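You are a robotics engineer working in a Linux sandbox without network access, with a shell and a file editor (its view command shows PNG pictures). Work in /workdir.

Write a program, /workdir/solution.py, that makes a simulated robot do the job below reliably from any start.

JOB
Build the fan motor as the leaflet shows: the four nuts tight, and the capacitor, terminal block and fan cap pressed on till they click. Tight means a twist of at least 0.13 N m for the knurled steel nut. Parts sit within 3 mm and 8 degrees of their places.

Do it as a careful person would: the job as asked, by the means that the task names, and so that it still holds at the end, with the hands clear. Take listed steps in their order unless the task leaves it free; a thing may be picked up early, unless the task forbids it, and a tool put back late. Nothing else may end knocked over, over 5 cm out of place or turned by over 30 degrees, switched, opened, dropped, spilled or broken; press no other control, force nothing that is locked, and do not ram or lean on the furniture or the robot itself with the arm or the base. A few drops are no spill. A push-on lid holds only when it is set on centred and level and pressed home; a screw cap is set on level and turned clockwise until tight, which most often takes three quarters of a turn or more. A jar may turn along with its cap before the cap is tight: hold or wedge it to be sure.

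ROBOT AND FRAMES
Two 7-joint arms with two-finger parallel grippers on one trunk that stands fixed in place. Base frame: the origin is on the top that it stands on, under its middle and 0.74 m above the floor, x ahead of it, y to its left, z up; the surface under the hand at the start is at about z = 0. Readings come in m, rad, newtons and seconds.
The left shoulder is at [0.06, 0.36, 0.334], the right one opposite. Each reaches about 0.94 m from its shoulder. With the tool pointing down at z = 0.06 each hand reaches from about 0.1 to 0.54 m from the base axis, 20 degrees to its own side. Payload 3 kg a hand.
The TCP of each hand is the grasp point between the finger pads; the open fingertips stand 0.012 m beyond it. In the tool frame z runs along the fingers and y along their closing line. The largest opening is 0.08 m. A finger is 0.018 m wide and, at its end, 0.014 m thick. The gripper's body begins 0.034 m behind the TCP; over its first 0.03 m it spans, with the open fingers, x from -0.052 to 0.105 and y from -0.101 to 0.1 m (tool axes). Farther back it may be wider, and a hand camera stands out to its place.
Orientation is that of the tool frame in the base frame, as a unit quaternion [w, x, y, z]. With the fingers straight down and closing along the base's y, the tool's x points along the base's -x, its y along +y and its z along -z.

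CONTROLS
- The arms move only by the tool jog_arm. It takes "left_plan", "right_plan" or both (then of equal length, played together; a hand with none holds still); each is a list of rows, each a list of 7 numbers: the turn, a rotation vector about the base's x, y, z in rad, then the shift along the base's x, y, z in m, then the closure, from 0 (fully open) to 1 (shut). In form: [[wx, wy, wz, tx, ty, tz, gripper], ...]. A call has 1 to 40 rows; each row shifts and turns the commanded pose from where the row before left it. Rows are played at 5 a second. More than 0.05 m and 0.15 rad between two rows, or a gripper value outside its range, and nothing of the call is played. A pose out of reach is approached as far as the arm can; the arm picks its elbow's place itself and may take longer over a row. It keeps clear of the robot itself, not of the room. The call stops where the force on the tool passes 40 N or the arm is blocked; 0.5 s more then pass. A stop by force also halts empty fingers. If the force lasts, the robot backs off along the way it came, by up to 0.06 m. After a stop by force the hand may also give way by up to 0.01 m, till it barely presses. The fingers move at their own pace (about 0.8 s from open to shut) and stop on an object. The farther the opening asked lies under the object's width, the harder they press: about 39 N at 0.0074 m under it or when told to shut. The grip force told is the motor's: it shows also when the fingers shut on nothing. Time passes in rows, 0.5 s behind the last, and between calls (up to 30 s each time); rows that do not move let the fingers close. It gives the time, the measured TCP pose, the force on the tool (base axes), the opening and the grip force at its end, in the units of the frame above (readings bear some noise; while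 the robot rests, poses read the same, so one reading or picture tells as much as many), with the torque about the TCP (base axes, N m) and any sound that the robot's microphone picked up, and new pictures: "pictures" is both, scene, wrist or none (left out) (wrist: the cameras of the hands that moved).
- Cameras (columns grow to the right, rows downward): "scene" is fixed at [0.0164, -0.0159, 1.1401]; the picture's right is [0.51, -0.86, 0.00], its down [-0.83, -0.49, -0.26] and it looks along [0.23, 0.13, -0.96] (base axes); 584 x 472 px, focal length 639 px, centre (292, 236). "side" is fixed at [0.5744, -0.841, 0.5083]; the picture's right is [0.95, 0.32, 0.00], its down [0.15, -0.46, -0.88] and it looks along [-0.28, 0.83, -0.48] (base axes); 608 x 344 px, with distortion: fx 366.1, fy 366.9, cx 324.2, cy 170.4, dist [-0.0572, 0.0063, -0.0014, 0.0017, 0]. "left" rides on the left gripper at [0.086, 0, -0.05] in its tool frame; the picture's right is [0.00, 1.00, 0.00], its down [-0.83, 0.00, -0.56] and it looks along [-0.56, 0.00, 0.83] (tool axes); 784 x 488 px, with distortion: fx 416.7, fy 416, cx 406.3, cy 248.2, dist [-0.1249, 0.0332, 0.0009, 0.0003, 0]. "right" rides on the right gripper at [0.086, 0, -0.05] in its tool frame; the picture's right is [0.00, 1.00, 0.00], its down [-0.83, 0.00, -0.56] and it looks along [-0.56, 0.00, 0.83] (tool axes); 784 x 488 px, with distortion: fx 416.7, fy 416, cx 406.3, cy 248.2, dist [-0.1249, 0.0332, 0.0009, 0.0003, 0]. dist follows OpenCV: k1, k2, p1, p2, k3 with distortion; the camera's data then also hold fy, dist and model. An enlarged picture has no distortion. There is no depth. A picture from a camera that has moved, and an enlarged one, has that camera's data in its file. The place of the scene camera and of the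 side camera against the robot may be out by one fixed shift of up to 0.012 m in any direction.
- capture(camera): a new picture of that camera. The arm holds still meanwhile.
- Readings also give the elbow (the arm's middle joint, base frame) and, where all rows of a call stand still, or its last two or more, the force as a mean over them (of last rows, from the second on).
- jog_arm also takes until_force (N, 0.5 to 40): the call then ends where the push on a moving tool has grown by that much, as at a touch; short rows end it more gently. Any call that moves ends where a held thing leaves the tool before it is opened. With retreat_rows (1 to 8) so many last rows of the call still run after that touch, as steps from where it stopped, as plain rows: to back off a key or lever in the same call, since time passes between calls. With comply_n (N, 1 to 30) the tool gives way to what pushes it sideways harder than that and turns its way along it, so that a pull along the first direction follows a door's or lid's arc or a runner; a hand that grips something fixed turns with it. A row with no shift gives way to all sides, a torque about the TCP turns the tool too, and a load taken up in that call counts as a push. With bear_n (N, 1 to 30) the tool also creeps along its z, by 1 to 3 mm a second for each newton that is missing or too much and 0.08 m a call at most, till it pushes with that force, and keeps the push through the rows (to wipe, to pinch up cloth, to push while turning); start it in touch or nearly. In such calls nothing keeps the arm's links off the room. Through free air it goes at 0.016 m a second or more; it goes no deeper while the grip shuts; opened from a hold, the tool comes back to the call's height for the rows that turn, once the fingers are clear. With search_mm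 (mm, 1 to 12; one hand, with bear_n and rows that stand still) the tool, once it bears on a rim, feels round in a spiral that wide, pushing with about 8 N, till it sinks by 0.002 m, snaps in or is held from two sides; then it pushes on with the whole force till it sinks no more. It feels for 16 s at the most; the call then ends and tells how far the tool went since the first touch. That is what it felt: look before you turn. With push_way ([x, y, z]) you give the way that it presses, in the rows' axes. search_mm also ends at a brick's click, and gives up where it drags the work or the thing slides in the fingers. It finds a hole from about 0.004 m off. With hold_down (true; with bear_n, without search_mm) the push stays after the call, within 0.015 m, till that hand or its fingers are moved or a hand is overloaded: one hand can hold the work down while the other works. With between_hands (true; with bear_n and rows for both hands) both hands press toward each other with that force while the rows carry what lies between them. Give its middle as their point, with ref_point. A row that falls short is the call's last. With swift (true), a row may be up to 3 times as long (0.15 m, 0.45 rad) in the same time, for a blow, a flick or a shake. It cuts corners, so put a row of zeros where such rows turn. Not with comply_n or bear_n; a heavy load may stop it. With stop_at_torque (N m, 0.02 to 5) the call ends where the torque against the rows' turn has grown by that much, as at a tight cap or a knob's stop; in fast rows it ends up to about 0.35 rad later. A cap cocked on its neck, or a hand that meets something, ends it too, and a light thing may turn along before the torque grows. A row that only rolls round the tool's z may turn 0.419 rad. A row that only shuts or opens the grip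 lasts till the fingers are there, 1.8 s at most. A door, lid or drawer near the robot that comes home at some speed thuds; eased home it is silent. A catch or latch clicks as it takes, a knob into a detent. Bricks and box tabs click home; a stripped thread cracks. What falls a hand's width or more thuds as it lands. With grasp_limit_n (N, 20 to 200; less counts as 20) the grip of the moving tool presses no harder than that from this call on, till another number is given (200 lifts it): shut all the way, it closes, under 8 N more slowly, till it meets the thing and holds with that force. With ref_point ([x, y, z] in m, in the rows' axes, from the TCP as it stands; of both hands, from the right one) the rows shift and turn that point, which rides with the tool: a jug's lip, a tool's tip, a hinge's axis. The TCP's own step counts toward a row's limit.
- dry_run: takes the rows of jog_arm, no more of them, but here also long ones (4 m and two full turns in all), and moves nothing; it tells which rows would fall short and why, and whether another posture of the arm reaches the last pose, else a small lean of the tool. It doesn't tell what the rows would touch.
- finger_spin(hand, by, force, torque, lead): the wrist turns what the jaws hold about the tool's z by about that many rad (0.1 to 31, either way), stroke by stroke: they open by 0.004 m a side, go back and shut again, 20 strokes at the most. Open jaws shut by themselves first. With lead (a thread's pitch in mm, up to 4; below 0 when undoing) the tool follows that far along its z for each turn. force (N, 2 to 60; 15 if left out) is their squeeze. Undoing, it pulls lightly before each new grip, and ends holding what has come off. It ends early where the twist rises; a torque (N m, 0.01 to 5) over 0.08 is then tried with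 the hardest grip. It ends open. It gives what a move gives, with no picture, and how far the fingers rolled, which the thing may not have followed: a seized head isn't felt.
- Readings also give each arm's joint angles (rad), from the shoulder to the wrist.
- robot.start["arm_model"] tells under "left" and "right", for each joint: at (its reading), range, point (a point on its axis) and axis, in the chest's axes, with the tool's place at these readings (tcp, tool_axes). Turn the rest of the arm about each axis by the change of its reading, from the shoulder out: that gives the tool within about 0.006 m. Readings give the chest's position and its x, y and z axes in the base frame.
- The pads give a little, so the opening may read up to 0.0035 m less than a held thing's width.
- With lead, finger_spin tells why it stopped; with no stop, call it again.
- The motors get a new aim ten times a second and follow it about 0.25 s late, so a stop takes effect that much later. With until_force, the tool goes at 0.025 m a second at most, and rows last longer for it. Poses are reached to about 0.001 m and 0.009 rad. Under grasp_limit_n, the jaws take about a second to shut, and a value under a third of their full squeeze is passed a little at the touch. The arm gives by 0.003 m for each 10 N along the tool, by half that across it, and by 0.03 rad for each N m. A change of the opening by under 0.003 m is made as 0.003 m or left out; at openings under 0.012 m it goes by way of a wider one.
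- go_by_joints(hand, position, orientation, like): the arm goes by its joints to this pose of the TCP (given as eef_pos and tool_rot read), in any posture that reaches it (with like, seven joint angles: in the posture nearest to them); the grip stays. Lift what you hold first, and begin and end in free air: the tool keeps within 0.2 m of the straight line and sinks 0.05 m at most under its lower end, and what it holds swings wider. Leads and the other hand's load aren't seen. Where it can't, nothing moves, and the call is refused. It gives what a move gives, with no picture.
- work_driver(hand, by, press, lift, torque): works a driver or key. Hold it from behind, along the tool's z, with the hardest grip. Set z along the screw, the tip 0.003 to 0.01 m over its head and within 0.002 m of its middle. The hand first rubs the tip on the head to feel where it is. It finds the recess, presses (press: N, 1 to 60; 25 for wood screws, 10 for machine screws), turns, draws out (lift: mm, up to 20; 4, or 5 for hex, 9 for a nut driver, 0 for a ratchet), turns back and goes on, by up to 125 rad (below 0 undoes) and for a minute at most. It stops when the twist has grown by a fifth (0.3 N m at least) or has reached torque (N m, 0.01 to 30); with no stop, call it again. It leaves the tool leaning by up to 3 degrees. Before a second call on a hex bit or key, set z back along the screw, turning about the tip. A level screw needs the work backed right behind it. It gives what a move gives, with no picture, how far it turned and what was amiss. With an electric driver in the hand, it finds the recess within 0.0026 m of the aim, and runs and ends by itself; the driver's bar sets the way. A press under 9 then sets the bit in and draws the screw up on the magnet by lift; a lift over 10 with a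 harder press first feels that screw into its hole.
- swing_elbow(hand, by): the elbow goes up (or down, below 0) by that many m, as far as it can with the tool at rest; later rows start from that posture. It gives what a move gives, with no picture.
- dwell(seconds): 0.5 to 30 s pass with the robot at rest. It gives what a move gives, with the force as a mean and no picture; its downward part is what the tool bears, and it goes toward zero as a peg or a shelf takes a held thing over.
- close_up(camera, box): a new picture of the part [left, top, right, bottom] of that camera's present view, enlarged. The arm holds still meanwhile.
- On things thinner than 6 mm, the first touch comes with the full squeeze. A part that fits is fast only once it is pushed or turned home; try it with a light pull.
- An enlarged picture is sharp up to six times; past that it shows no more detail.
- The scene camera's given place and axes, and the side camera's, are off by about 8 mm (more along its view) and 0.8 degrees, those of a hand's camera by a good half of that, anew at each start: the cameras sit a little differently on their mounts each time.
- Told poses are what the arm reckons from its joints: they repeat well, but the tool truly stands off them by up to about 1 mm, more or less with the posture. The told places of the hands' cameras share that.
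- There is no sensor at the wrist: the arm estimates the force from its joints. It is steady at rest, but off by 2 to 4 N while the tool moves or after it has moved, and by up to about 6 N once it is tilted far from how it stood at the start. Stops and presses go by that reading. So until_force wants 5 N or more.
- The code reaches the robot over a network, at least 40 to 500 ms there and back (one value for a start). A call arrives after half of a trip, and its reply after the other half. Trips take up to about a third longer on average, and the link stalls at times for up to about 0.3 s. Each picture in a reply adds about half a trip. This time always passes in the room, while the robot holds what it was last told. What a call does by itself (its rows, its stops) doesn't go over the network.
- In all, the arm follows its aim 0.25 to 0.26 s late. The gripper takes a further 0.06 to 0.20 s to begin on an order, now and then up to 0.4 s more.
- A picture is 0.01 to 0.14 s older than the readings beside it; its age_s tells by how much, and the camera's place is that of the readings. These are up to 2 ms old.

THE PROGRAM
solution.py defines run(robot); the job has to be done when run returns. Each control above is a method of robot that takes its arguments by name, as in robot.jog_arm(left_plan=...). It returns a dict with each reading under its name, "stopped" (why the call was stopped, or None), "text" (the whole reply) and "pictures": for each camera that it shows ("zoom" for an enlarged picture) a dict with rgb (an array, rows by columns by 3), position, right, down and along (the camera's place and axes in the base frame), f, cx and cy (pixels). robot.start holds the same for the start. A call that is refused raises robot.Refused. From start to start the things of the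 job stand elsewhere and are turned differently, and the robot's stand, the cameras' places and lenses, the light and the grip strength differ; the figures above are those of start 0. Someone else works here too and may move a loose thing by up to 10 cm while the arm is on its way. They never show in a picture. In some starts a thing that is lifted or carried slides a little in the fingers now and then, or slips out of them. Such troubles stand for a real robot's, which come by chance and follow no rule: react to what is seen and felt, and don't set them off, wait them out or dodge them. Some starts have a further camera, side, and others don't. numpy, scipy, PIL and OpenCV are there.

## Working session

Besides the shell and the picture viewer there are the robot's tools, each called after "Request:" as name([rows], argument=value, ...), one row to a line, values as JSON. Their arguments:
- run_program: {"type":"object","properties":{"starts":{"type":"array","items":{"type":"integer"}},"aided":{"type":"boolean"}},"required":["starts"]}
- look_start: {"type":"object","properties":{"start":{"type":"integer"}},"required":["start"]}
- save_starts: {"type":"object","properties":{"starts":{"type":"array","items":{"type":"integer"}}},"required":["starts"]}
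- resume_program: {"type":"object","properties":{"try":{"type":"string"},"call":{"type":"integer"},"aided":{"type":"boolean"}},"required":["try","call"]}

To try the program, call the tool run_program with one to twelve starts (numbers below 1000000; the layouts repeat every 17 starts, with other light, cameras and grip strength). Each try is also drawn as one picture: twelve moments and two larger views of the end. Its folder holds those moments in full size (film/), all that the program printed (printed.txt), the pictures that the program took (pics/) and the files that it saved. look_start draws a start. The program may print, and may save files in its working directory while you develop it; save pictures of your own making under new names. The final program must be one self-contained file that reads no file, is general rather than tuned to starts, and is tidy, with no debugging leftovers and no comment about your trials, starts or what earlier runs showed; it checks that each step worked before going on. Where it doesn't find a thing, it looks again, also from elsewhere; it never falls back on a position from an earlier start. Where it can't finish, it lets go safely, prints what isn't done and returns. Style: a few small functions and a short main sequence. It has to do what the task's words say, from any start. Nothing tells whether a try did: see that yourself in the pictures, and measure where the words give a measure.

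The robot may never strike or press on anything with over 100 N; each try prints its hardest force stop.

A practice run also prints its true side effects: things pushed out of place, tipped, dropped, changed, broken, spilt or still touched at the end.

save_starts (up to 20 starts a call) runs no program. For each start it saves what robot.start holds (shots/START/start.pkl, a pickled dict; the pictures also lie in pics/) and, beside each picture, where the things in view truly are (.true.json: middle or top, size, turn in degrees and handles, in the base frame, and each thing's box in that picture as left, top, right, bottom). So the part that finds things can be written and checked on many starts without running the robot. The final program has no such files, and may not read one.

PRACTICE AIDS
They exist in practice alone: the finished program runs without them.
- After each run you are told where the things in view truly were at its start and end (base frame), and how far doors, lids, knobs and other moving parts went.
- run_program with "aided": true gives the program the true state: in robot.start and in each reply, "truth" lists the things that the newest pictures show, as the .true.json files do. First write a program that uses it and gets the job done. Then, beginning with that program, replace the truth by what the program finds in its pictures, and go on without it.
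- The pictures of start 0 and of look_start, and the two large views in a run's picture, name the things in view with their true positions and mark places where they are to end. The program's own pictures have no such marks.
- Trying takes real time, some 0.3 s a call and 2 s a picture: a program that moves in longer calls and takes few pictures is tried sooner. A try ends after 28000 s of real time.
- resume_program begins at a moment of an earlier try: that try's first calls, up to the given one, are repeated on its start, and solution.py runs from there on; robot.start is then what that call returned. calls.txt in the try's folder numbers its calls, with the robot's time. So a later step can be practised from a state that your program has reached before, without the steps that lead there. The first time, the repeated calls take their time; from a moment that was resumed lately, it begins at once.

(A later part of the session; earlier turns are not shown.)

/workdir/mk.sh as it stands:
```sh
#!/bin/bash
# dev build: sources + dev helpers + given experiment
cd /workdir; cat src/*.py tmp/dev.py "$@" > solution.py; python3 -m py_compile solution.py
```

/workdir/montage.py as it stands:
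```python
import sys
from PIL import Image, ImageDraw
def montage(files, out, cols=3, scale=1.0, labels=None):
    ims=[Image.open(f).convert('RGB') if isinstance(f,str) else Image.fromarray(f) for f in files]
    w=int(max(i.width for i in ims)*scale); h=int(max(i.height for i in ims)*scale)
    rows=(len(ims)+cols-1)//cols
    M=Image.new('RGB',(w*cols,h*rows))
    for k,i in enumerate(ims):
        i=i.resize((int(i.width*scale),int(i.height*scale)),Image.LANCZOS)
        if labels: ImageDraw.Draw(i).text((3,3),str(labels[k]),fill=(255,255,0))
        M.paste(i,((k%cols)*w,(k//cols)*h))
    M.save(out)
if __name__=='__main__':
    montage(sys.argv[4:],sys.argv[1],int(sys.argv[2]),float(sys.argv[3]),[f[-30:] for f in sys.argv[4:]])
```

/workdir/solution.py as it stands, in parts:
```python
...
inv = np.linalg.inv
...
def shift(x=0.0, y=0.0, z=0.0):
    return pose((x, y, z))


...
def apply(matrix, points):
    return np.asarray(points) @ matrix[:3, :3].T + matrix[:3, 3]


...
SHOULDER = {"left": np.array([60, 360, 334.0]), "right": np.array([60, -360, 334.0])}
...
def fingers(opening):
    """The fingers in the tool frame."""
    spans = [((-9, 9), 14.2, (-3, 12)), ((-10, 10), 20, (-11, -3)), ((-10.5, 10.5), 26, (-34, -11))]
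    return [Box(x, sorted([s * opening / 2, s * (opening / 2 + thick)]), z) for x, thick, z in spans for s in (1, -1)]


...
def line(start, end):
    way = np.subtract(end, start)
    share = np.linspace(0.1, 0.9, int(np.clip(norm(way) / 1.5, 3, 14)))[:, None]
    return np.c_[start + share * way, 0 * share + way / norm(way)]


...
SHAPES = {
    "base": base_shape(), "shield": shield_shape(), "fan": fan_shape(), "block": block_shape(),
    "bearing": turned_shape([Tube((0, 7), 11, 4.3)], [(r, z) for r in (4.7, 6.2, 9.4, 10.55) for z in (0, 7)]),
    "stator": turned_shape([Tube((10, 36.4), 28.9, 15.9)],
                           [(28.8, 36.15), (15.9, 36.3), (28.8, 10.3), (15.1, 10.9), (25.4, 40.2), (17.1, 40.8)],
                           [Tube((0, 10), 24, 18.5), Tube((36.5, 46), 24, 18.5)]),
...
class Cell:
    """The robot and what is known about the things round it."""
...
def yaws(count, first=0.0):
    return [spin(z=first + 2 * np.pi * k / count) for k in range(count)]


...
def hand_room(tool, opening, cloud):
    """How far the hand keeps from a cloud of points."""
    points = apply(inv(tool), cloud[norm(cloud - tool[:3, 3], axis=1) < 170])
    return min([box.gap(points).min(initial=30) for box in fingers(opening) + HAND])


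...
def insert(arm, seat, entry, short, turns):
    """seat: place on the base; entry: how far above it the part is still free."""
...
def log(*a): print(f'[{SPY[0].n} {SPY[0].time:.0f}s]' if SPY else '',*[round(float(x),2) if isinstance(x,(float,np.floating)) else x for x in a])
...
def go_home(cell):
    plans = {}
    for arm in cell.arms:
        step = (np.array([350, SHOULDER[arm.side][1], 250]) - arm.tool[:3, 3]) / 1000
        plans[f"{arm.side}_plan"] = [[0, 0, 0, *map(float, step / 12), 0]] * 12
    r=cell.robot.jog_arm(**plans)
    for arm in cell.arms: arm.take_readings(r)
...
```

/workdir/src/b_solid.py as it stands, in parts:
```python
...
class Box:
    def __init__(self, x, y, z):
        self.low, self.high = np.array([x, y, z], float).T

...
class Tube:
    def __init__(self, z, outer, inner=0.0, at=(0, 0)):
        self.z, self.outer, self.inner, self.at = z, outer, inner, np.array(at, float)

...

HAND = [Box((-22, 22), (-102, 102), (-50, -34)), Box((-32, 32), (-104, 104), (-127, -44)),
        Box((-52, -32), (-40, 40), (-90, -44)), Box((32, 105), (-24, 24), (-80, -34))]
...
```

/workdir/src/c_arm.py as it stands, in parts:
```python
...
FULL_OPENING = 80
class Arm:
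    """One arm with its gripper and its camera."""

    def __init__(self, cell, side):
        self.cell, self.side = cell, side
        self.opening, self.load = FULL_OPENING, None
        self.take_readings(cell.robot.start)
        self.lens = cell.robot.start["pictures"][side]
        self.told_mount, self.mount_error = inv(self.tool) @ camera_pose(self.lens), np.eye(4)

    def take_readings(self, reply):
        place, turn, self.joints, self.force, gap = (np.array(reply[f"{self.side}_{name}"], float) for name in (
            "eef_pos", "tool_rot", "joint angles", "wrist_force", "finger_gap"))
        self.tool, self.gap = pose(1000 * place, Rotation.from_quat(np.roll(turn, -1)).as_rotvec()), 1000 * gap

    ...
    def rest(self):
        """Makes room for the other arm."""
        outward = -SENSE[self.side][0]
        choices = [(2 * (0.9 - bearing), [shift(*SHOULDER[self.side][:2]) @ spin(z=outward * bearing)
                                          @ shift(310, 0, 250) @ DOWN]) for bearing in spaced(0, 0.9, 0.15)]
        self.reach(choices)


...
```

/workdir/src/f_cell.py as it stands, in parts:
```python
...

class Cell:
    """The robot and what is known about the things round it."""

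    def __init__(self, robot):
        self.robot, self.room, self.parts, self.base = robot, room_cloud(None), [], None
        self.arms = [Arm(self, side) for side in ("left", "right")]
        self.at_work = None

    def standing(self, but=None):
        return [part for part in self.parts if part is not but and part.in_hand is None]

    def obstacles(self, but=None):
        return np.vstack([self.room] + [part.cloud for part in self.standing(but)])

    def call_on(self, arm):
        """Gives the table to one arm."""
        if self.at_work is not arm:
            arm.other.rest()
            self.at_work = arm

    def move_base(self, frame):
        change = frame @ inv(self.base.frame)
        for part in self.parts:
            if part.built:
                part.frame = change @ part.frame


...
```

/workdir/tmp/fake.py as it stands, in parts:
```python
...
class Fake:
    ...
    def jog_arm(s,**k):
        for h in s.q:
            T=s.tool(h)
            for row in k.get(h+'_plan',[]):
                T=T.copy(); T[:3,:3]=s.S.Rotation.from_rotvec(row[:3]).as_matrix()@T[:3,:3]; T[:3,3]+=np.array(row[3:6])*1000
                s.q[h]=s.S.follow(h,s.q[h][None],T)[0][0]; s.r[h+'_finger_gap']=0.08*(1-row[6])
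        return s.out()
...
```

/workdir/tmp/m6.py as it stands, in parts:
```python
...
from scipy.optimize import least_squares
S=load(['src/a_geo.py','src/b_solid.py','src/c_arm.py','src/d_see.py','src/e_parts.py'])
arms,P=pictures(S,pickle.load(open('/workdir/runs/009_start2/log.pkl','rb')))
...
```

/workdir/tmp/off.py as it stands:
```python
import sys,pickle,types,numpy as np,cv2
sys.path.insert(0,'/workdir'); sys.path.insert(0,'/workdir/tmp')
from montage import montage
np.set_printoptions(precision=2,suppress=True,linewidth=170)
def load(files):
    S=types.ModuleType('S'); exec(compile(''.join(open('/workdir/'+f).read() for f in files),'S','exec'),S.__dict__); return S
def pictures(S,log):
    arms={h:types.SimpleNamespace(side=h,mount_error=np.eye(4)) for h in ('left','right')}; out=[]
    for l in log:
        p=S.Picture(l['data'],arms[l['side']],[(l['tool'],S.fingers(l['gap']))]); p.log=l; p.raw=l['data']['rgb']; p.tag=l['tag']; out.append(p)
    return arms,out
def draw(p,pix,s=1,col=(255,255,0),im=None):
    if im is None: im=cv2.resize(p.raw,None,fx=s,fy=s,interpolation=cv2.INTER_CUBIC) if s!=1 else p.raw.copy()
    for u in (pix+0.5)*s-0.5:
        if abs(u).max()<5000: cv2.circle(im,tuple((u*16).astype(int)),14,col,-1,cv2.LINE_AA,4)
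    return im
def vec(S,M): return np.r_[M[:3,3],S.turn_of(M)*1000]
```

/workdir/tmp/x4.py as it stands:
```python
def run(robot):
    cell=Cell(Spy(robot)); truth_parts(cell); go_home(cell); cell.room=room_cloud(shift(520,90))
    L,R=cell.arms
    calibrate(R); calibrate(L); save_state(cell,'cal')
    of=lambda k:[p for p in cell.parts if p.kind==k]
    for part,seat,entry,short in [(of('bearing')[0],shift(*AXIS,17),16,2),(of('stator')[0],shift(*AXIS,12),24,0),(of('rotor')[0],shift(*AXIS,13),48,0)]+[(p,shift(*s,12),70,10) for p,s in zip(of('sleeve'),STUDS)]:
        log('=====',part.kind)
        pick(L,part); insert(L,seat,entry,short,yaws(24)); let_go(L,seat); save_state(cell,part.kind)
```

Request:
run_program(starts=[2])

```text
start 2: the program crashed; ended at 0 s after 0 calls; force stops 0; side effects: none; picture: runs/014_start2/film.png
truly, at the start (base frame, m): motor base middle [0.36, 0.09, 0.041], turned -98.0 degrees; ball bearing middle [0.35, 0.385, 0.017], turned -90.0 degrees; ball bearing middle [0.35, 0.305, 0.017], turned -90.0 degrees; small wound stator middle [0.394, 0.563, 0.023], turned 147.0 degrees; rotor middle [0.547, 0.369, 0.052], turned -83.0 degrees; distance sleeve middle [0.27, 0.435, 0.034], turned -90.0 degrees; distance sleeve middle [0.27, 0.375, 0.034], turned -90.0 degrees; distance sleeve middle [0.27, 0.315, 0.034], turned -90.0 degrees; distance sleeve middle [0.27, 0.255, 0.034], turned -90.0 degrees; end shield middle [0.421, -0.118, 0.015], turned 78.0 degrees; white fan middle [0.423, -0.291, 0.014], turned 134.0 degrees; knurled steel nut middle [0.227, 0.135, 0.007], turned 74.0 degrees; knurled steel nut middle [0.307, -0.274, 0.013], turned 29.0 degrees; knurled steel nut middle [0.17, -0.18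, 0.007], turned -167.0 degrees; knurled steel nut middle [0.265, -0.26, 0.013], turned -90.0 degrees; capacitor middle [0.214, -0.16, 0.012], turned -174.0 degrees
truly, at the end (base frame, m): motor base middle [0.36, 0.09, 0.041], turned -98.0 degrees; ball bearing middle [0.35, 0.385, 0.017], turned -90.0 degrees; ball bearing middle [0.35, 0.305, 0.017], turned -90.0 degrees; small wound stator middle [0.394, 0.563, 0.023], turned 147.0 degrees; rotor middle [0.547, 0.369, 0.052], turned -83.0 degrees; distance sleeve middle [0.27, 0.435, 0.034], turned -90.0 degrees; distance sleeve middle [0.27, 0.375, 0.034], turned -90.0 degrees; distance sleeve middle [0.27, 0.315, 0.034], turned -90.0 degrees; distance sleeve middle [0.27, 0.255, 0.034], turned -90.0 degrees; end shield middle [0.421, -0.118, 0.015], turned 78.0 degrees; white fan middle [0.423, -0.291, 0.014], turned 134.0 degrees; knurled steel nut middle [0.227, 0.135, 0.007], turned 74.0 degrees; knurled steel nut middle [0.307, -0.274, 0.013], turned 29.0 degrees; knurled steel nut middle [0.17, -0.18, 0.007], turned -167.0 degrees; knurled steel nut middle [0.265, -0.26, 0.013], turned -90.0 degrees; capacitor middle [0.214, -0.16, 0.012], turned -174.0 degrees
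Traceback (most recent call last):
  File "solution.py", line 927, in run
    cell=Cell(Spy(robot)); truth_parts(cell); go_home(cell); cell.room=room_cloud(shift(520,90))
                           ~~~~~~~~~~~^^^^^^
  File "solution.py", line 915, in truth_parts
    for t in cell.robot.start['truth']:
             ~~~~~~~~~~~~~~~~^^^^^^^^^
KeyError: 'truth'
```

Request:
run_program(starts=[2], aided=true)

```text
start 2: the program ran to its end; ended at 44 s after 27 calls; force stops 0; side effects: none; picture: runs/015_start2/film.png
truly, at the start (base frame, m): motor base middle [0.36, 0.09, 0.041], turned -98.0 degrees; ball bearing middle [0.35, 0.385, 0.017], turned -90.0 degrees; ball bearing middle [0.35, 0.305, 0.017], turned -90.0 degrees; small wound stator middle [0.394, 0.563, 0.023], turned 147.0 degrees; rotor middle [0.547, 0.369, 0.052], turned -83.0 degrees; distance sleeve middle [0.27, 0.435, 0.034], turned -90.0 degrees; distance sleeve middle [0.27, 0.375, 0.034], turned -90.0 degrees; distance sleeve middle [0.27, 0.315, 0.034], turned -90.0 degrees; distance sleeve middle [0.27, 0.255, 0.034], turned -90.0 degrees; end shield middle [0.421, -0.118, 0.015], turned 78.0 degrees; white fan middle [0.423, -0.291, 0.014], turned 134.0 degrees; knurled steel nut middle [0.227, 0.135, 0.007], turned 74.0 degrees; knurled steel nut middle [0.307, -0.274, 0.013], turned 29.0 degrees; knurled steel nut middle [0.17, -0.18, 0.007], turned -167.0 degrees; knurled steel nut middle [0.265, -0.26, 0.013], turned -90.0 degrees; capacitor middle [0.214, -0.16, 0.012], turned -174.0 degrees
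truly, at the end (base frame, m): motor base middle [0.36, 0.09, 0.041], turned -98.0 degrees; ball bearing middle [0.35, 0.385, 0.017], turned -90.0 degrees; ball bearing middle [0.35, 0.305, 0.017], turned -90.0 degrees; small wound stator middle [0.394, 0.563, 0.023], turned 147.0 degrees; rotor middle [0.547, 0.369, 0.052], turned -83.0 degrees; distance sleeve middle [0.27, 0.435, 0.034], turned -90.0 degrees; distance sleeve middle [0.27, 0.375, 0.034], turned -90.0 degrees; distance sleeve middle [0.27, 0.315, 0.034], turned -90.0 degrees; distance sleeve middle [0.27, 0.255, 0.034], turned -90.0 degrees; end shield middle [0.421, -0.118, 0.015], turned 78.0 degrees; white fan middle [0.423, -0.291, 0.014], turned 134.0 degrees; knurled steel nut middle [0.227, 0.135, 0.007], turned 74.0 degrees; knurled steel nut middle [0.307, -0.274, 0.013], turned 29.0 degrees; knurled steel nut middle [0.17, -0.18, 0.007], turned -167.0 degrees; knurled steel nut middle [0.265, -0.26, 0.013], turned -90.0 degrees; capacitor middle [0.214, -0.16, 0.012], turned -174.0 degrees
```

```bash
cd /workdir && cat > tmp/t.py <<'E'
import sys; sys.path.insert(0,'tmp')
from off import *
import glob
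S=load(['solution.py'])
H=pickle.load(open(sorted(glob.glob('runs/*/hand.pkl'))[-1],'rb')); ims=[]
for h in H:
    im=np.ascontiguousarray(h['rgb']); M=S.inv(h['cam'])@h['tool']
    for b in S.HAND+S.fingers(20):
        C=np.array([[x,y,z] for x in (b.low[0],b.high[0]) for y in (b.low[1],b.high[1]) for z in (b.low[2],b.high[2])]); q=S.apply(M,C); px=q[:,:2]/q[:,2:]*h['f']+h['c']
        for i in range(8):
            for k in (1,2,4):
                if not i&k: cv2.line(im,tuple(px[i].astype(int)),tuple(px[i|k].astype(int)),(255,255,0),1)
    f=f'tmp/h{len(ims)}.png'; cv2.imwrite(f,im[...,::-1]); ims.append(f); print(h['tag'],S.apply(S.inv(M),[0,0,0]))
E
python3 tmp/t.py; python3 montage.py tmp/a.png 2 0.9 tmp/h{0,1,2,4,7,8}.png
```

```text
0 [ -0.8  259.84 -41.34]
0.785 [-185.35  183.15  -39.9 ]
1.571 [-260.64   -1.43  -40.58]
2.356 [-183.   -186.    -40.58]
3.14 [   2.04 -261.    -40.2 ]
-0.785 [183.69 185.39 -39.52]
-1.571 [260.49   0.65 -40.34]
below [-92.73  -0.71 211.38]
below [ 92.81   1.02 211.24]
```

View /workdir/tmp/a.png

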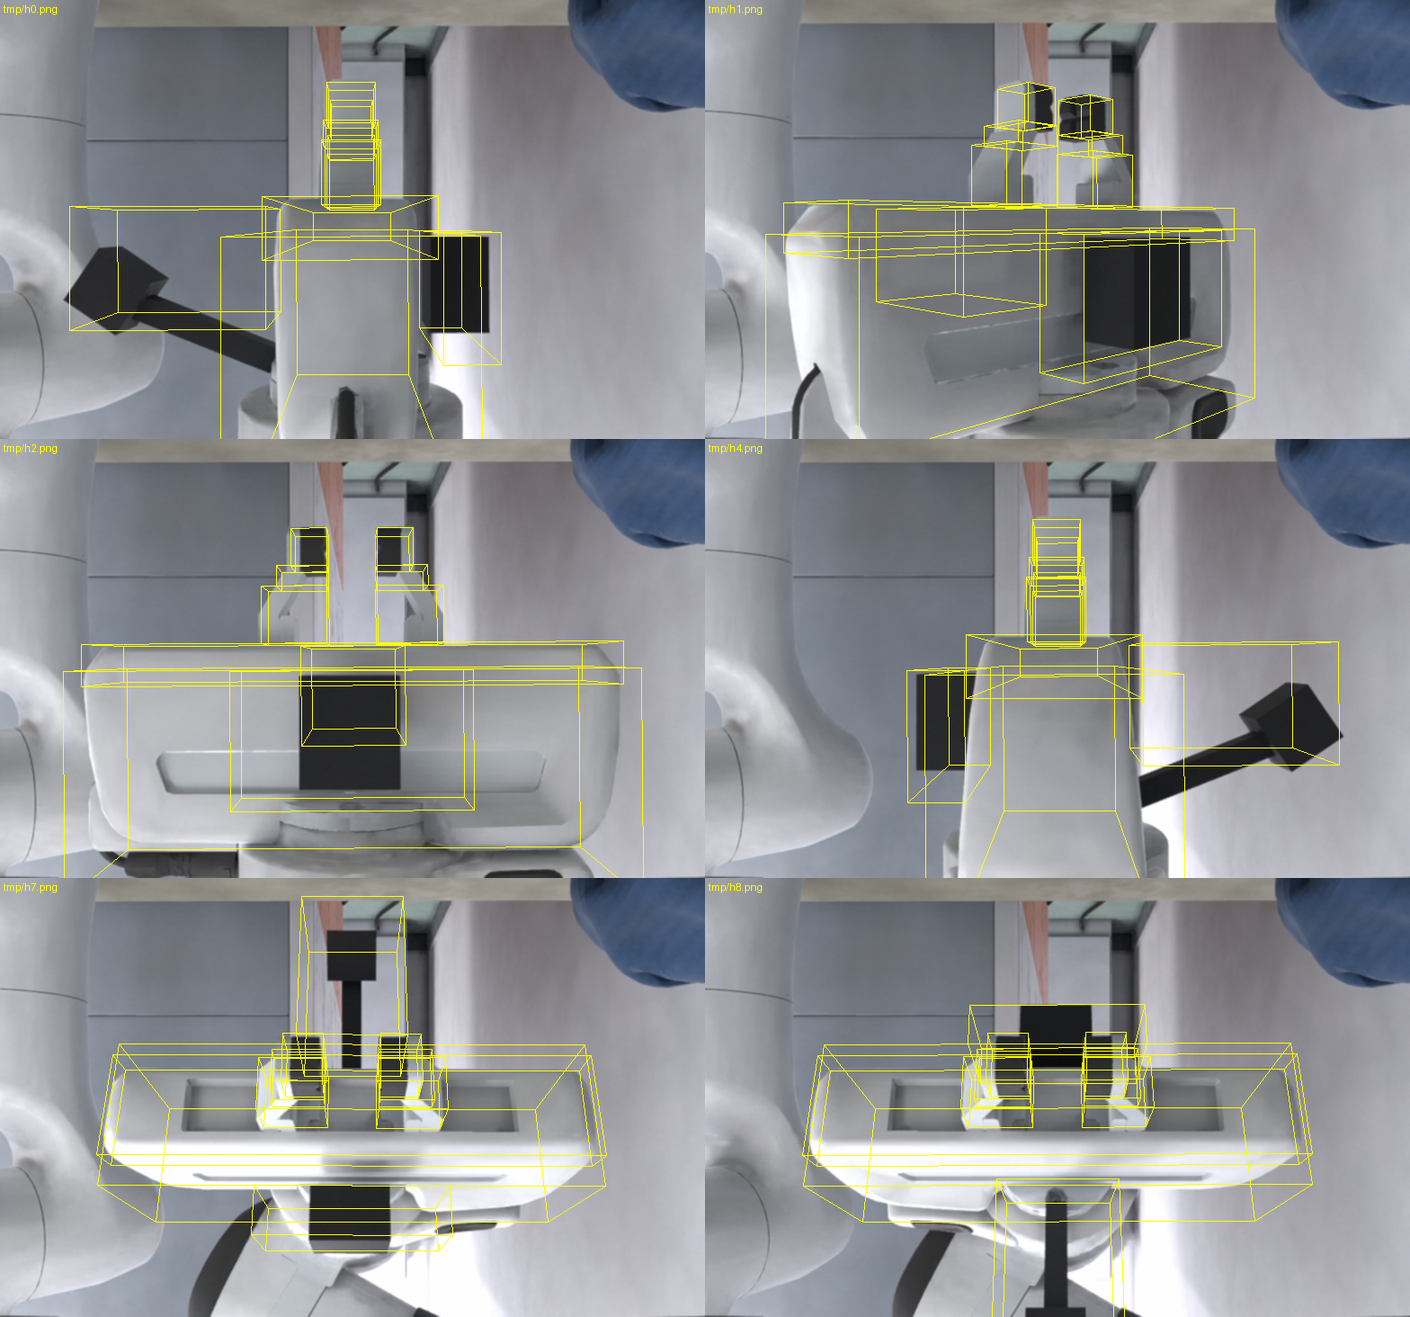

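```bash
cd /workdir && cat > tmp/t.py <<'E'
import sys; sys.path.insert(0,'tmp')
from off import *
S=load(['solution.py'])
for s in range(17):
    st=pickle.load(open(f'shots/{s}/start.pkl','rb')); c=S.Cell(types.SimpleNamespace(start=st))
    print(s,*[(a.told_mount[:3,3].round(1),a.told_mount[:3,2].round(2),round(a.lens['f']),a.lens['rgb'].shape[:2]) for a in c.arms])
E
python3 tmp/t.py; python3 montage.py tmp/a.png 2 0.9 tmp/h{5,6}.png
```

```text
0 (array([ 86.6,   0.4, -49.9]), array([-0.56,  0.  ,  0.83]), 417, (488, 784)) (array([ 86.2,   0.1, -50.3]), array([-0.56,  0.  ,  0.83]), 417, (488, 784))
1 (array([ 86.1,   0.5, -49.5]), array([-0.56,  0.  ,  0.83]), 417, (488, 784)) (array([ 85.9,  -0.3, -50.4]), array([-0.56,  0.  ,  0.83]), 417, (488, 784))
2 (array([ 85.7,  -0.5, -49.8]), array([-0.56, -0.  ,  0.83]), 417, (488, 784)) (array([ 86.5,  -0.1, -50.2]), array([-0.56, -0.  ,  0.83]), 417, (488, 784))
3 (array([ 85.9,   0.8, -49.3]), array([-0.56,  0.  ,  0.83]), 417, (488, 784)) (array([ 84.9,   0.1, -48.5]), array([-0.56,  0.  ,  0.83]), 417, (488, 784))
4 (array([ 86. ,   0.5, -49.4]), array([-0.56,  0.  ,  0.83]), 417, (488, 784)) (array([ 86. ,  -0.2, -50.2]), array([-0.56,  0.  ,  0.83]), 417, (488, 784))
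5 (array([ 86.6,  -0.1, -49.7]), array([-0.56, -0.  ,  0.83]), 417, (488, 784)) (array([ 86.2,  -0.1, -50.2]), array([-0.56,  0.  ,  0.83]), 417, (488, 784))
6 (array([ 86.4,  -0.5, -49.5]), array([-0.56,  0.  ,  0.83]), 417, (488, 784)) (array([ 86.4,  -0.2, -50.4]), array([-0.56, -0.  ,  0.83]), 417, (488, 784))
7 (array([ 86.2,   0.6, -49.3]), array([-0.56, -0.  ,  0.83]), 417, (488, 784)) (array([ 86. ,   0.2, -50.2]), array([-0.56, -0.  ,  0.83]), 417, (488, 784))
8 (array([ 86.5,   0.4, -49.7]), array([-0.56,  0.  ,  0.83]), 417, (488, 784)) (array([ 86.1,  -0.2, -50.1]), array([-0.56,  0.  ,  0.83]), 417, (488, 784))
9 (array([ 86.3,   0.3, -49.2]), array([-0.56, -0.  ,  0.83]), 417, (488, 784)) (array([ 86.2,   0. , -50.2]), array([-0.56, -0.  ,  0.83]), 417, (488, 784))
10 (array([ 86.2,   0.5, -49.7]), array([-0.56,  0.  ,  0.83]), 417, (488, 784)) (array([ 86.3,   0.2, -50.2]), array([-0.56,  0.  ,  0.83]), 417, (488, 784))
11 (array([ 86.2,   0.9, -49.5]), array([-0.56,  0.  ,  0.83]), 417, (488, 784)) (array([ 86. ,   0. , -50.1]), array([-0.56,  0.  ,  0.83]), 417, (488, 784))
12 (array([ 86.5,  -0.6, -49.6]), array([-0.56, -0.  ,  0.83]), 417, (488, 784)) (array([ 86.1,   0.1, -49.9]), array([-0.56, -0.  ,  0.83]), 417, (488, 784))
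13 (array([ 85.4,  -0.2, -49.7]), array([-0.56, -0.  ,  0.83]), 417, (488, 784)) (array([ 86.3,   0.2, -50.2]), array([-0.56, -0.  ,  0.83]), 417, (488, 784))
14 (array([ 86.3,   0.3, -50. ]), array([-0.56,  0.  ,  0.83]), 417, (488, 784)) (array([ 86.2,   0.1, -50.1]), array([-0.56, -0.  ,  0.83]), 417, (488, 784))
15 (array([ 83.3,   0.1, -45.7]), array([-0.56, -0.  ,  0.83]), 417, (488, 784)) (array([ 86.3,  -0. , -50.2]), array([-0.56,  0.  ,  0.83]), 417, (488, 784))
16 (array([ 86.9,  -0.1, -49.5]), array([-0.56, -0.  ,  0.83]), 417, (488, 784)) (array([ 86. ,   0.4, -50.2]), array([-0.56, -0.  ,  0.83]), 417, (488, 784))
```

View /workdir/tmp/a.png

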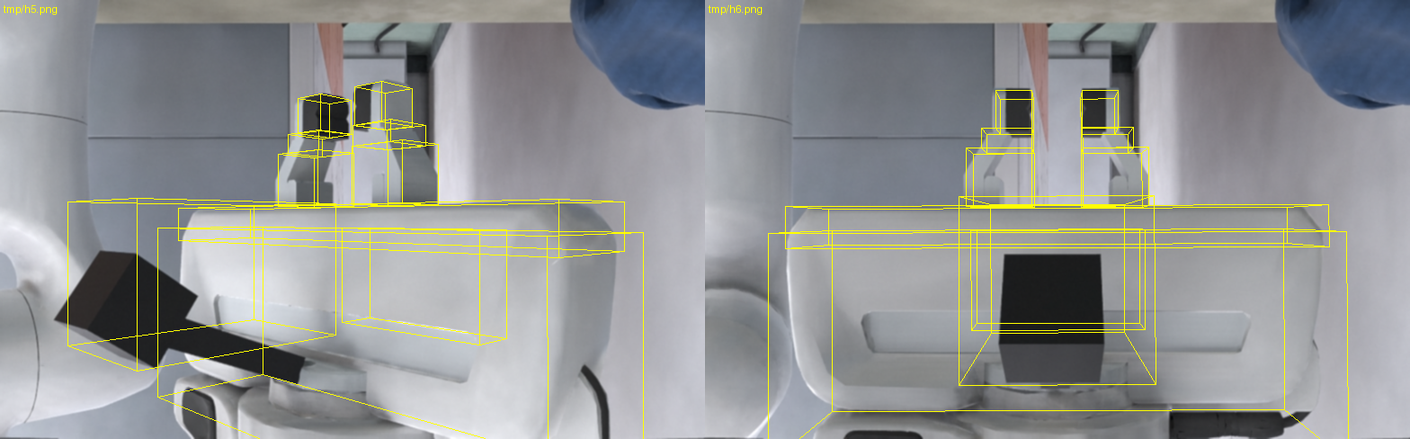

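```bash
cd /workdir
python3 - <<'E'
s=open('src/b_solid.py').read()
a=s.index('HAND = ['); b=s.index('# Balls')
s=s[:a]+'''HAND = [Box((-22, 22), (-102, 102), (-50, -34)), Box((-26, 26), (-104, 104), (-72, -50)),
        Box((-32, 32), (-104, 104), (-127, -72)), Box((-52, -20), (-17, 17), (-82, -44)),
        Box((67, 92), (-13, 13), (-84, -47)), Box((92, 106), (-13, 13), (-84, -53)), Box((20, 70), (-6, 6), (-100, -65))]

'''+s[b:]
open('src/b_solid.py','w').write(s)
s=open('src/c_arm.py').read()
s=s.replace('''    def __init__(self, cell, side):
        self.cell, self.side = cell, side
        self.opening, self.load = FULL_OPENING, None
        self.take_readings(cell.robot.start)
        self.lens = cell.robot.start["pictures"][side]
''','''    def __init__(self, cell, side, reply):
        self.cell, self.side = cell, side
        self.opening, self.load = FULL_OPENING, None
        self.take_readings(reply)
        self.lens = reply["pictures"][side]
''')
open('src/c_arm.py','w').write(s)
s=open('src/f_cell.py').read()
s=s.replace('''        self.arms = [Arm(self, side) for side in ("left", "right")]
''','''        reply = unfold(robot)
        self.arms = [Arm(self, side, reply) for side in SHOULDER]
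''')
s=s.replace('''class Cell:''','''def unfold(robot):
    """Brings both hands in front of their shoulders, clear of the shelf."""
    plans = {}
    for side, shoulder in SHOULDER.items():
        step = np.array([350, shoulder[1], 250]) / 1000 - robot.start[f"{side}_eef_pos"]
        plans[f"{side}_plan"] = [[0, 0, 0, *map(float, step / 14), 0]] * 14 + [[0] * 7] * 3
    return robot.jog_arm(**plans, pictures="wrist")


class Cell:''')
open('src/f_cell.py','w').write(s)
s=open('tmp/x4.py').read()
s=s.replace('go_home(cell); ','')
s=s.replace("    L,R=cell.arms\n","    L,R=cell.arms; log(vec(L.told_mount),vec(R.told_mount))\n")
open('tmp/x4.py','w').write(s)
E
./mk.sh tmp/x4.py; cat > tmp/t.py <<'E'
import sys; sys.path.insert(0,'tmp')
from off import *
S=load(['solution.py'])
cl=S.SHAPES['base'].cloud
for sh in (0,2,6,9):
  print([round(S.hand_room(S.shift(-35,0,32+sh)@y@S.DOWN,23,cl),1) for y in S.yaws(24)[:7]])
E
python3 tmp/t.py
```

```text
[np.float64(-2.0), np.float64(-2.0), np.float64(-6.9), np.float64(-6.9), np.float64(-6.9), np.float64(-2.0), np.float64(-2.0)]
[np.float64(0.0), np.float64(-0.4), np.float64(-7.1), np.float64(-7.1), np.float64(-7.1), np.float64(-0.5), np.float64(0.0)]
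[np.float64(1.9), np.float64(-0.4), np.float64(-7.0), np.float64(-7.0), np.float64(-7.0), np.float64(-0.5), np.float64(2.3)]
[np.float64(1.9), np.float64(-0.4), np.float64(-7.0), np.float64(-7.0), np.float64(-7.0), np.float64(-0.5), np.float64(2.3)]
```

```bash
cd /workdir && sed -i "s/shift(\*AXIS,17),16,2)/shift(*AXIS,17),16,3)/" tmp/x4.py && ./mk.sh tmp/x4.py
```

```text
(no output)
```

Request:
run_program(starts=[2], aided=true)

```text
start 2: the program crashed; ended at 155 s after 107 calls; force stops 1, the hardest at 40 N; side effects: none; picture: runs/016_start2/film.png
truly, at the start (base frame, m): motor base middle [0.36, 0.09, 0.041], turned -98.0 degrees; ball bearing middle [0.35, 0.385, 0.017], turned -90.0 degrees; ball bearing middle [0.35, 0.305, 0.017], turned -90.0 degrees; small wound stator middle [0.394, 0.563, 0.023], turned 147.0 degrees; rotor middle [0.547, 0.369, 0.052], turned -83.0 degrees; distance sleeve middle [0.27, 0.435, 0.034], turned -90.0 degrees; distance sleeve middle [0.27, 0.375, 0.034], turned -90.0 degrees; distance sleeve middle [0.27, 0.315, 0.034], turned -90.0 degrees; distance sleeve middle [0.27, 0.255, 0.034], turned -90.0 degrees; end shield middle [0.421, -0.118, 0.015], turned 78.0 degrees; white fan middle [0.423, -0.291, 0.014], turned 134.0 degrees; knurled steel nut middle [0.227, 0.135, 0.007], turned 74.0 degrees; knurled steel nut middle [0.307, -0.274, 0.013], turned 29.0 degrees; knurled steel nut middle [0.17, -0.18, 0.007], turned -167.0 degrees; knurled steel nut middle [0.265, -0.26, 0.013], turned -90.0 degrees; capacitor middle [0.214, -0.16, 0.012], turned -174.0 degrees
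truly, at the end (base frame, m): motor base middle [0.359, 0.092, 0.041], turned -97.0 degrees; ball bearing middle [0.364, 0.126, 0.021], turned 116.0 degrees; ball bearing middle [0.35, 0.305, 0.017], turned -90.0 degrees; small wound stator middle [0.364, 0.126, 0.041], turned 56.0 degrees; rotor middle [0.364, 0.127, 0.067], turned -112.0 degrees; distance sleeve middle [0.27, 0.435, 0.034], turned -90.0 degrees; distance sleeve middle [0.27, 0.375, 0.034], turned -90.0 degrees; distance sleeve middle [0.27, 0.315, 0.034], turned -90.0 degrees; distance sleeve middle [0.27, 0.255, 0.034], turned -90.0 degrees; end shield middle [0.421, -0.118, 0.015], turned 78.0 degrees; white fan middle [0.423, -0.291, 0.014], turned 134.0 degrees; knurled steel nut middle [0.227, 0.135, 0.007], turned 74.0 degrees; knurled steel nut middle [0.307, -0.274, 0.013], turned 29.0 degrees; knurled steel nut middle [0.17, -0.18, 0.007], turned -167.0 degrees; knurled steel nut middle [0.265, -0.26, 0.013], turned -90.0 degrees; capacitor middle [0.214, -0.16, 0.012], turned -174.0 degrees
  -3.68     3.94 -1448.58]
[88 132s] low rotor 0.86 [  547.5    368.14    -0.89    -2.      -1.33 -1448.49]
[89 135s] down None [ 0.21 -0.85  0.51  0.6  -6.1  -0.61] [ 1.  -0.4  1.9]
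[90 137s] grip 7.6 [ 0.21 -0.85  0.31  0.6  -6.1  -0.61] [ 0.8 -0.6  2.1]
[91 137s] held 0.7 [   -0.47     0.52   -74.76    -4.81     6.1  -1046.27] -> [   -0.51    -0.2    -74.75     2.74     1.12 -1046.28] 7.6
[93 138s] held 0.72 [   -0.47    -0.2    -74.76    -4.81     6.1  -1046.27] -> [   -0.54    -0.35   -74.75    -0.48    -0.44 -1046.27] 7.6
[94 140s] choices [17.7 17.7 17.7 17.7 17.7 17.7 17.7 17.7 17.7 17.7 17.7 17.7 17.7 17.7 17.7 17.7 17.7 17.7 17.7 17.7 17.7 17.7 17.7 17.7]
[96 143s] base 0.79 [  359.33    90.82    -0.39    -1.1     -0.38 -1702.21]
[98 144s] base 0.79 [  359.29    90.91    -0.35    -1.25     0.45 -1702.71]
[99 144s] held 0.72 [   -0.47    -0.2    -74.76    -4.81     6.1  -1046.27] -> [   -0.84    -0.49   -74.84    -6.04     5.2  -1046.26] 7.6
   > 100 jog_arm stopped in row 14 (left hand): the force on the tool changed by as much as was asked; the commanded pose now lies on the row's line, as far along as the tool got
[100 148s] in stopped in row 14 (left hand): the force on the tool changed by as much as was asked; the commanded pose now lies on the row's line, as far along as the tool got [-0.61 -0.   -1.4  -0.93  0.76 -0.77] [ 1.9 -0.1 -1.3]
[101 148s] held 0.53 [   -0.47    -0.2    -74.76    -4.81     6.1  -1046.27] -> [    1.08    -0.12   -74.08     5.88     0.72 -1046.29] 7.6
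[101 148s] at [-0.67  0.52 -1.47 -1.55 -0.76  0.5 ]
[102 150s] open 11.5 [ 2.  -0.1 -0.2]
[105 154s] built rotor 0.86 [-0.12  0.49 -0.06 -7.71  4.21  0.  ]
[107 155s] base 0.79 [  359.33    90.66    -0.41    -1.44     0.86 -1701.8 ]
[107 155s] ===== sleeve
Traceback (most recent call last):
  File "solution.py", line 944, in run
    pick(L,part); insert(L,seat,entry,short,yaws(24)); let_go(L,seat); save_state(cell,part.kind)
    ~~~~^^^^^^^^
  File "solution.py", line 813, in pick
    arm.reach(hand_choices(grips(), opening, cell.obstacles(part)))
    ~~~~~~~~~^^^^^^^^^^^^^^^^^^^^^^^^^^^^^^^^^^^^^^^^^^^^^^^^^^^^^^
  File "solution.py", line 390, in reach
    raise Trouble(f"out of the {self.side} arm's reach")
<run_path>.Trouble: out of the left arm's reach
```

```bash
cd /workdir; head -62 runs/016_start2/printed.txt | sed 's/the force on the tool changed by as much as was asked; the commanded pose now lies on the row.s line, as far along as the tool got/FORCE/' | cut -c1-260; python3 montage.py tmp/a.png 3 0.6 $(ls runs/016_start2/o*.jpg | sed -n '5,10p;13p;17,21p;24p;29,31p')
```

```text
[1 4s] [  85.7    -0.57  -49.4  -467.47 -468.54 1519.09] [  86.5     0.03  -50.25 -468.73 -470.21 1520.  ]
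[15 25s] calibrated right 5 0.86 [-1.19  0.74  5.26 -1.78 -0.42 -3.47] [  360.14    89.02    -0.72    -1.43    -1.4  -1713.82]
[29 47s] calibrated left 5 0.86 [ 1.87  0.37  7.9   3.85 -4.21  0.36] [  360.49    89.33    -0.59    -0.27    -2.74 -1712.31]
[29 47s] ===== bearing
[33 57s] high bearing 0.97 [  350.81   384.28    11.62     2.07    -5.01 -1570.78]
[35 59s] low bearing 0.64 [  350.77   384.02    11.93     6.66    -3.07 -1570.79]
[36 61s] down None [-1.04 -1.04 -0.17 -2.63 -2.81  0.31] [0.  0.5 1.8]
[37 62s] grip 20.5 [-0.95 -1.09 -0.07 -2.63 -2.81  0.31] [0.1 0.5 1.9]
[38 62s] held 0.93 [   0.27    0.29  -15.11   -1.9     3.58 2095.98] -> [   0.     -0.23  -15.03    5.31   -4.48 2095.98] 20.5
[40 64s] held 0.91 [   0.27   -0.23  -15.11   -1.9     3.58 2095.98] -> [   0.14   -0.24  -15.11    3.35   -4.16 2095.98] 20.5
[41 66s] choices [1.1 1.1 1.1 1.1]
[45 72s] base 0.86 [  360.64    89.44    -0.66     0.98    -2.08 -1712.91]
[47 74s] base 0.8 [  360.07    89.73    -0.85     0.22    -3.51 -1712.16]
[48 74s] held 0.84 [   0.27   -0.23  -15.11   -1.9     3.58 2095.98] -> [   0.06   -0.24  -15.02    2.24   -7.32 2095.98] 20.5
   > 49 jog_arm stopped in row 6 (left hand): the force on the tool passed its limit at 40 N (the readings are from after the stop); the commanded pose is now the measured one
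[49 76s] in stopped in row 6 (left hand): the force on the tool passed its limit at 40 N (the readings are from after the stop); the commanded pose is now the measured one [-0.41  0.1  -3.9   1.32  0.59  1.24] [-0.6  0.6  1.5]
[50 76s] held 0.94 [   0.27   -0.23  -15.11   -1.9     3.58 2095.98] -> [   0.16   -0.24  -15.04  -14.87  -14.05 2095.95] 20.5
[50 76s] at [-0.21 -0.06 -4.06  1.98  0.74  0.57]
[51 77s] open 21.2 [-0.7  0.8  3.1]
[54 80s] built bearing 0.92 [-0.13  0.04  0.07 -2.    2.66  0.  ]
[56 82s] base 0.83 [  360.25    89.77    -0.8      1.21    -2.42 -1708.97]
[56 82s] ===== stator
[59 86s] high stator 0.73 [ 394.47  562.27   -0.67   -2.94    0.86 2565.63]
[61 88s] low stator 0.67 [ 394.7   562.42   -1.92   -0.13   -2.22 2565.4 ]
[62 90s] down None [-0.63 -0.22  0.08 -2.4   0.59 -0.61] [0.8 0.5 2.4]
[63 92s] grip 58.0 [-0.63 -0.22 -0.02 -2.4   0.59 -0.61] [1.  0.4 2.5]
[64 92s] held 0.52 [  -0.55   -0.1   -38.05   -0.78    2.17 2618.76] -> [  -1.27   -0.46  -38.75  -22.33    0.67 2618.69] 58.0
[66 94s] held 0.57 [  -0.55   -0.46  -38.05   -0.78    2.17 2618.76] -> [  -1.05   -0.65  -38.89    8.91   13.99 2618.71] 58.0
[67 95s] choices [2.1 6.  2.  2.1 6.  2.  2.1 6.  2.  2.1 6.  2. ]
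[70 99s] base 0.83 [  360.05    89.61    -0.56     0.58    -0.46 -1708.6 ]
[72 101s] base 0.73 [  360.17    89.85    -0.87     0.15    -0.46 -1707.66]
[73 101s] held 0.62 [  -0.55   -0.46  -38.05   -0.78    2.17 2618.76] -> [  -1.95   -0.46  -38.42   16.96   13.48 2618.67] 58.0
   > 74 jog_arm stopped in row 8 (left hand): FORCE
[74 104s] in stopped in row 8 (left hand): FORCE [-0.77 -0.94 -4.43  2.09  0.02  2.47] [ 2.   0.5 -1.8]
[75 104s] held 0.6 [  -0.55   -0.46  -38.05   -0.78    2.17 2618.76] -> [  -1.48   -0.39  -38.25  -13.44    1.56 2618.74] 58.0
   > 76 jog_arm the left tool went since the first touch: [-0.0009, 0.0025, -0.0011]
[76 121s] searched [  1.61  -1.98  -3.33  -5.05  -0.86 -34.39] [ -1.9 -12.6   2.5]
[77 121s] held 0.55 [  -0.55   -0.46  -38.05   -0.78    2.17 2618.76] -> [  -0.22   -0.16  -36.51   16.69    5.31 2618.7 ] 57.6
[77 121s] at [  1.78  -0.88  -3.47  -7.73  -2.5  -33.32]
[78 123s] open 60.8 [ 3.4  0.2 -0.5]
[82 127s] built stator 0.55 [-1.76 -0.05  1.19 -7.08  0.59  0.  ]
[84 128s] base 0.8 [  359.55    90.53    -0.61    -0.8     -0.79 -1701.23]
[84 128s] ===== rotor
[86 130s] high rotor 0.92 [  547.58   368.07    -2.32    -3.68     3.94 -1448.58]
[88 132s] low rotor 0.86 [  547.5    368.14    -0.89    -2.      -1.33 -1448.49]
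[89 135s] down None [ 0.21 -0.85  0.51  0.6  -6.1  -0.61] [ 1.  -0.4  1.9]
[90 137s] grip 7.6 [ 0.21 -0.85  0.31  0.6  -6.1  -0.61] [ 0.8 -0.6  2.1]
[91 137s] held 0.7 [   -0.47     0.52   -74.76    -4.81     6.1  -1046.27] -> [   -0.51    -0.2    -74.75     2.74     1.12 -1046.28] 7.6
[93 138s] held 0.72 [   -0.47    -0.2    -74.76    -4.81     6.1  -1046.27] -> [   -0.54    -0.35   -74.75    -0.48    -0.44 -1046.27] 7.6
[94 140s] choices [17.7 17.7 17.7 17.7 17.7 17.7 17.7 17.7 17.7 17.7 17.7 17.7 17.7 17.7 17.7 17.7 17.7 17.7 17.7 17.7 17.7 17.7 17.7 17.7]
[96 143s] base 0.79 [  359.33    90.82    -0.39    -1.1     -0.38 -1702.21]
[98 144s] base 0.79 [  359.29    90.91    -0.35    -1.25     0.45 -1702.71]
[99 144s] held 0.72 [   -0.47    -0.2    -74.76    -4.81     6.1  -1046.27] -> [   -0.84    -0.49   -74.84    -6.04     5.2  -1046.26] 7.6
   > 100 jog_arm stopped in row 14 (left hand): FORCE
[100 148s] in stopped in row 14 (left hand): FORCE [-0.61 -0.   -1.4  -0.93  0.76 -0.77] [ 1.9 -0.1 -1.3]
[101 148s] held 0.53 [   -0.47    -0.2    -74.76    -4.81     6.1  -1046.27] -> [    1.08    -0.12   -74.08     5.88     0.72 -1046.29] 7.6
[101 148s] at [-0.67  0.52 -1.47 -1.55 -0.76  0.5 ]
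[102 150s] open 11.5 [ 2.  -0.1 -0.2]
[105 154s] built rotor 0.86 [-0.12  0.49 -0.06 -7.71  4.21  0.  ]
[107 155s] base 0.79 [  359.33    90.66    -0.41    -1.44     0.86 -1701.8 ]
[107 155s] ===== sleeve
Traceback (most recent call last):
```

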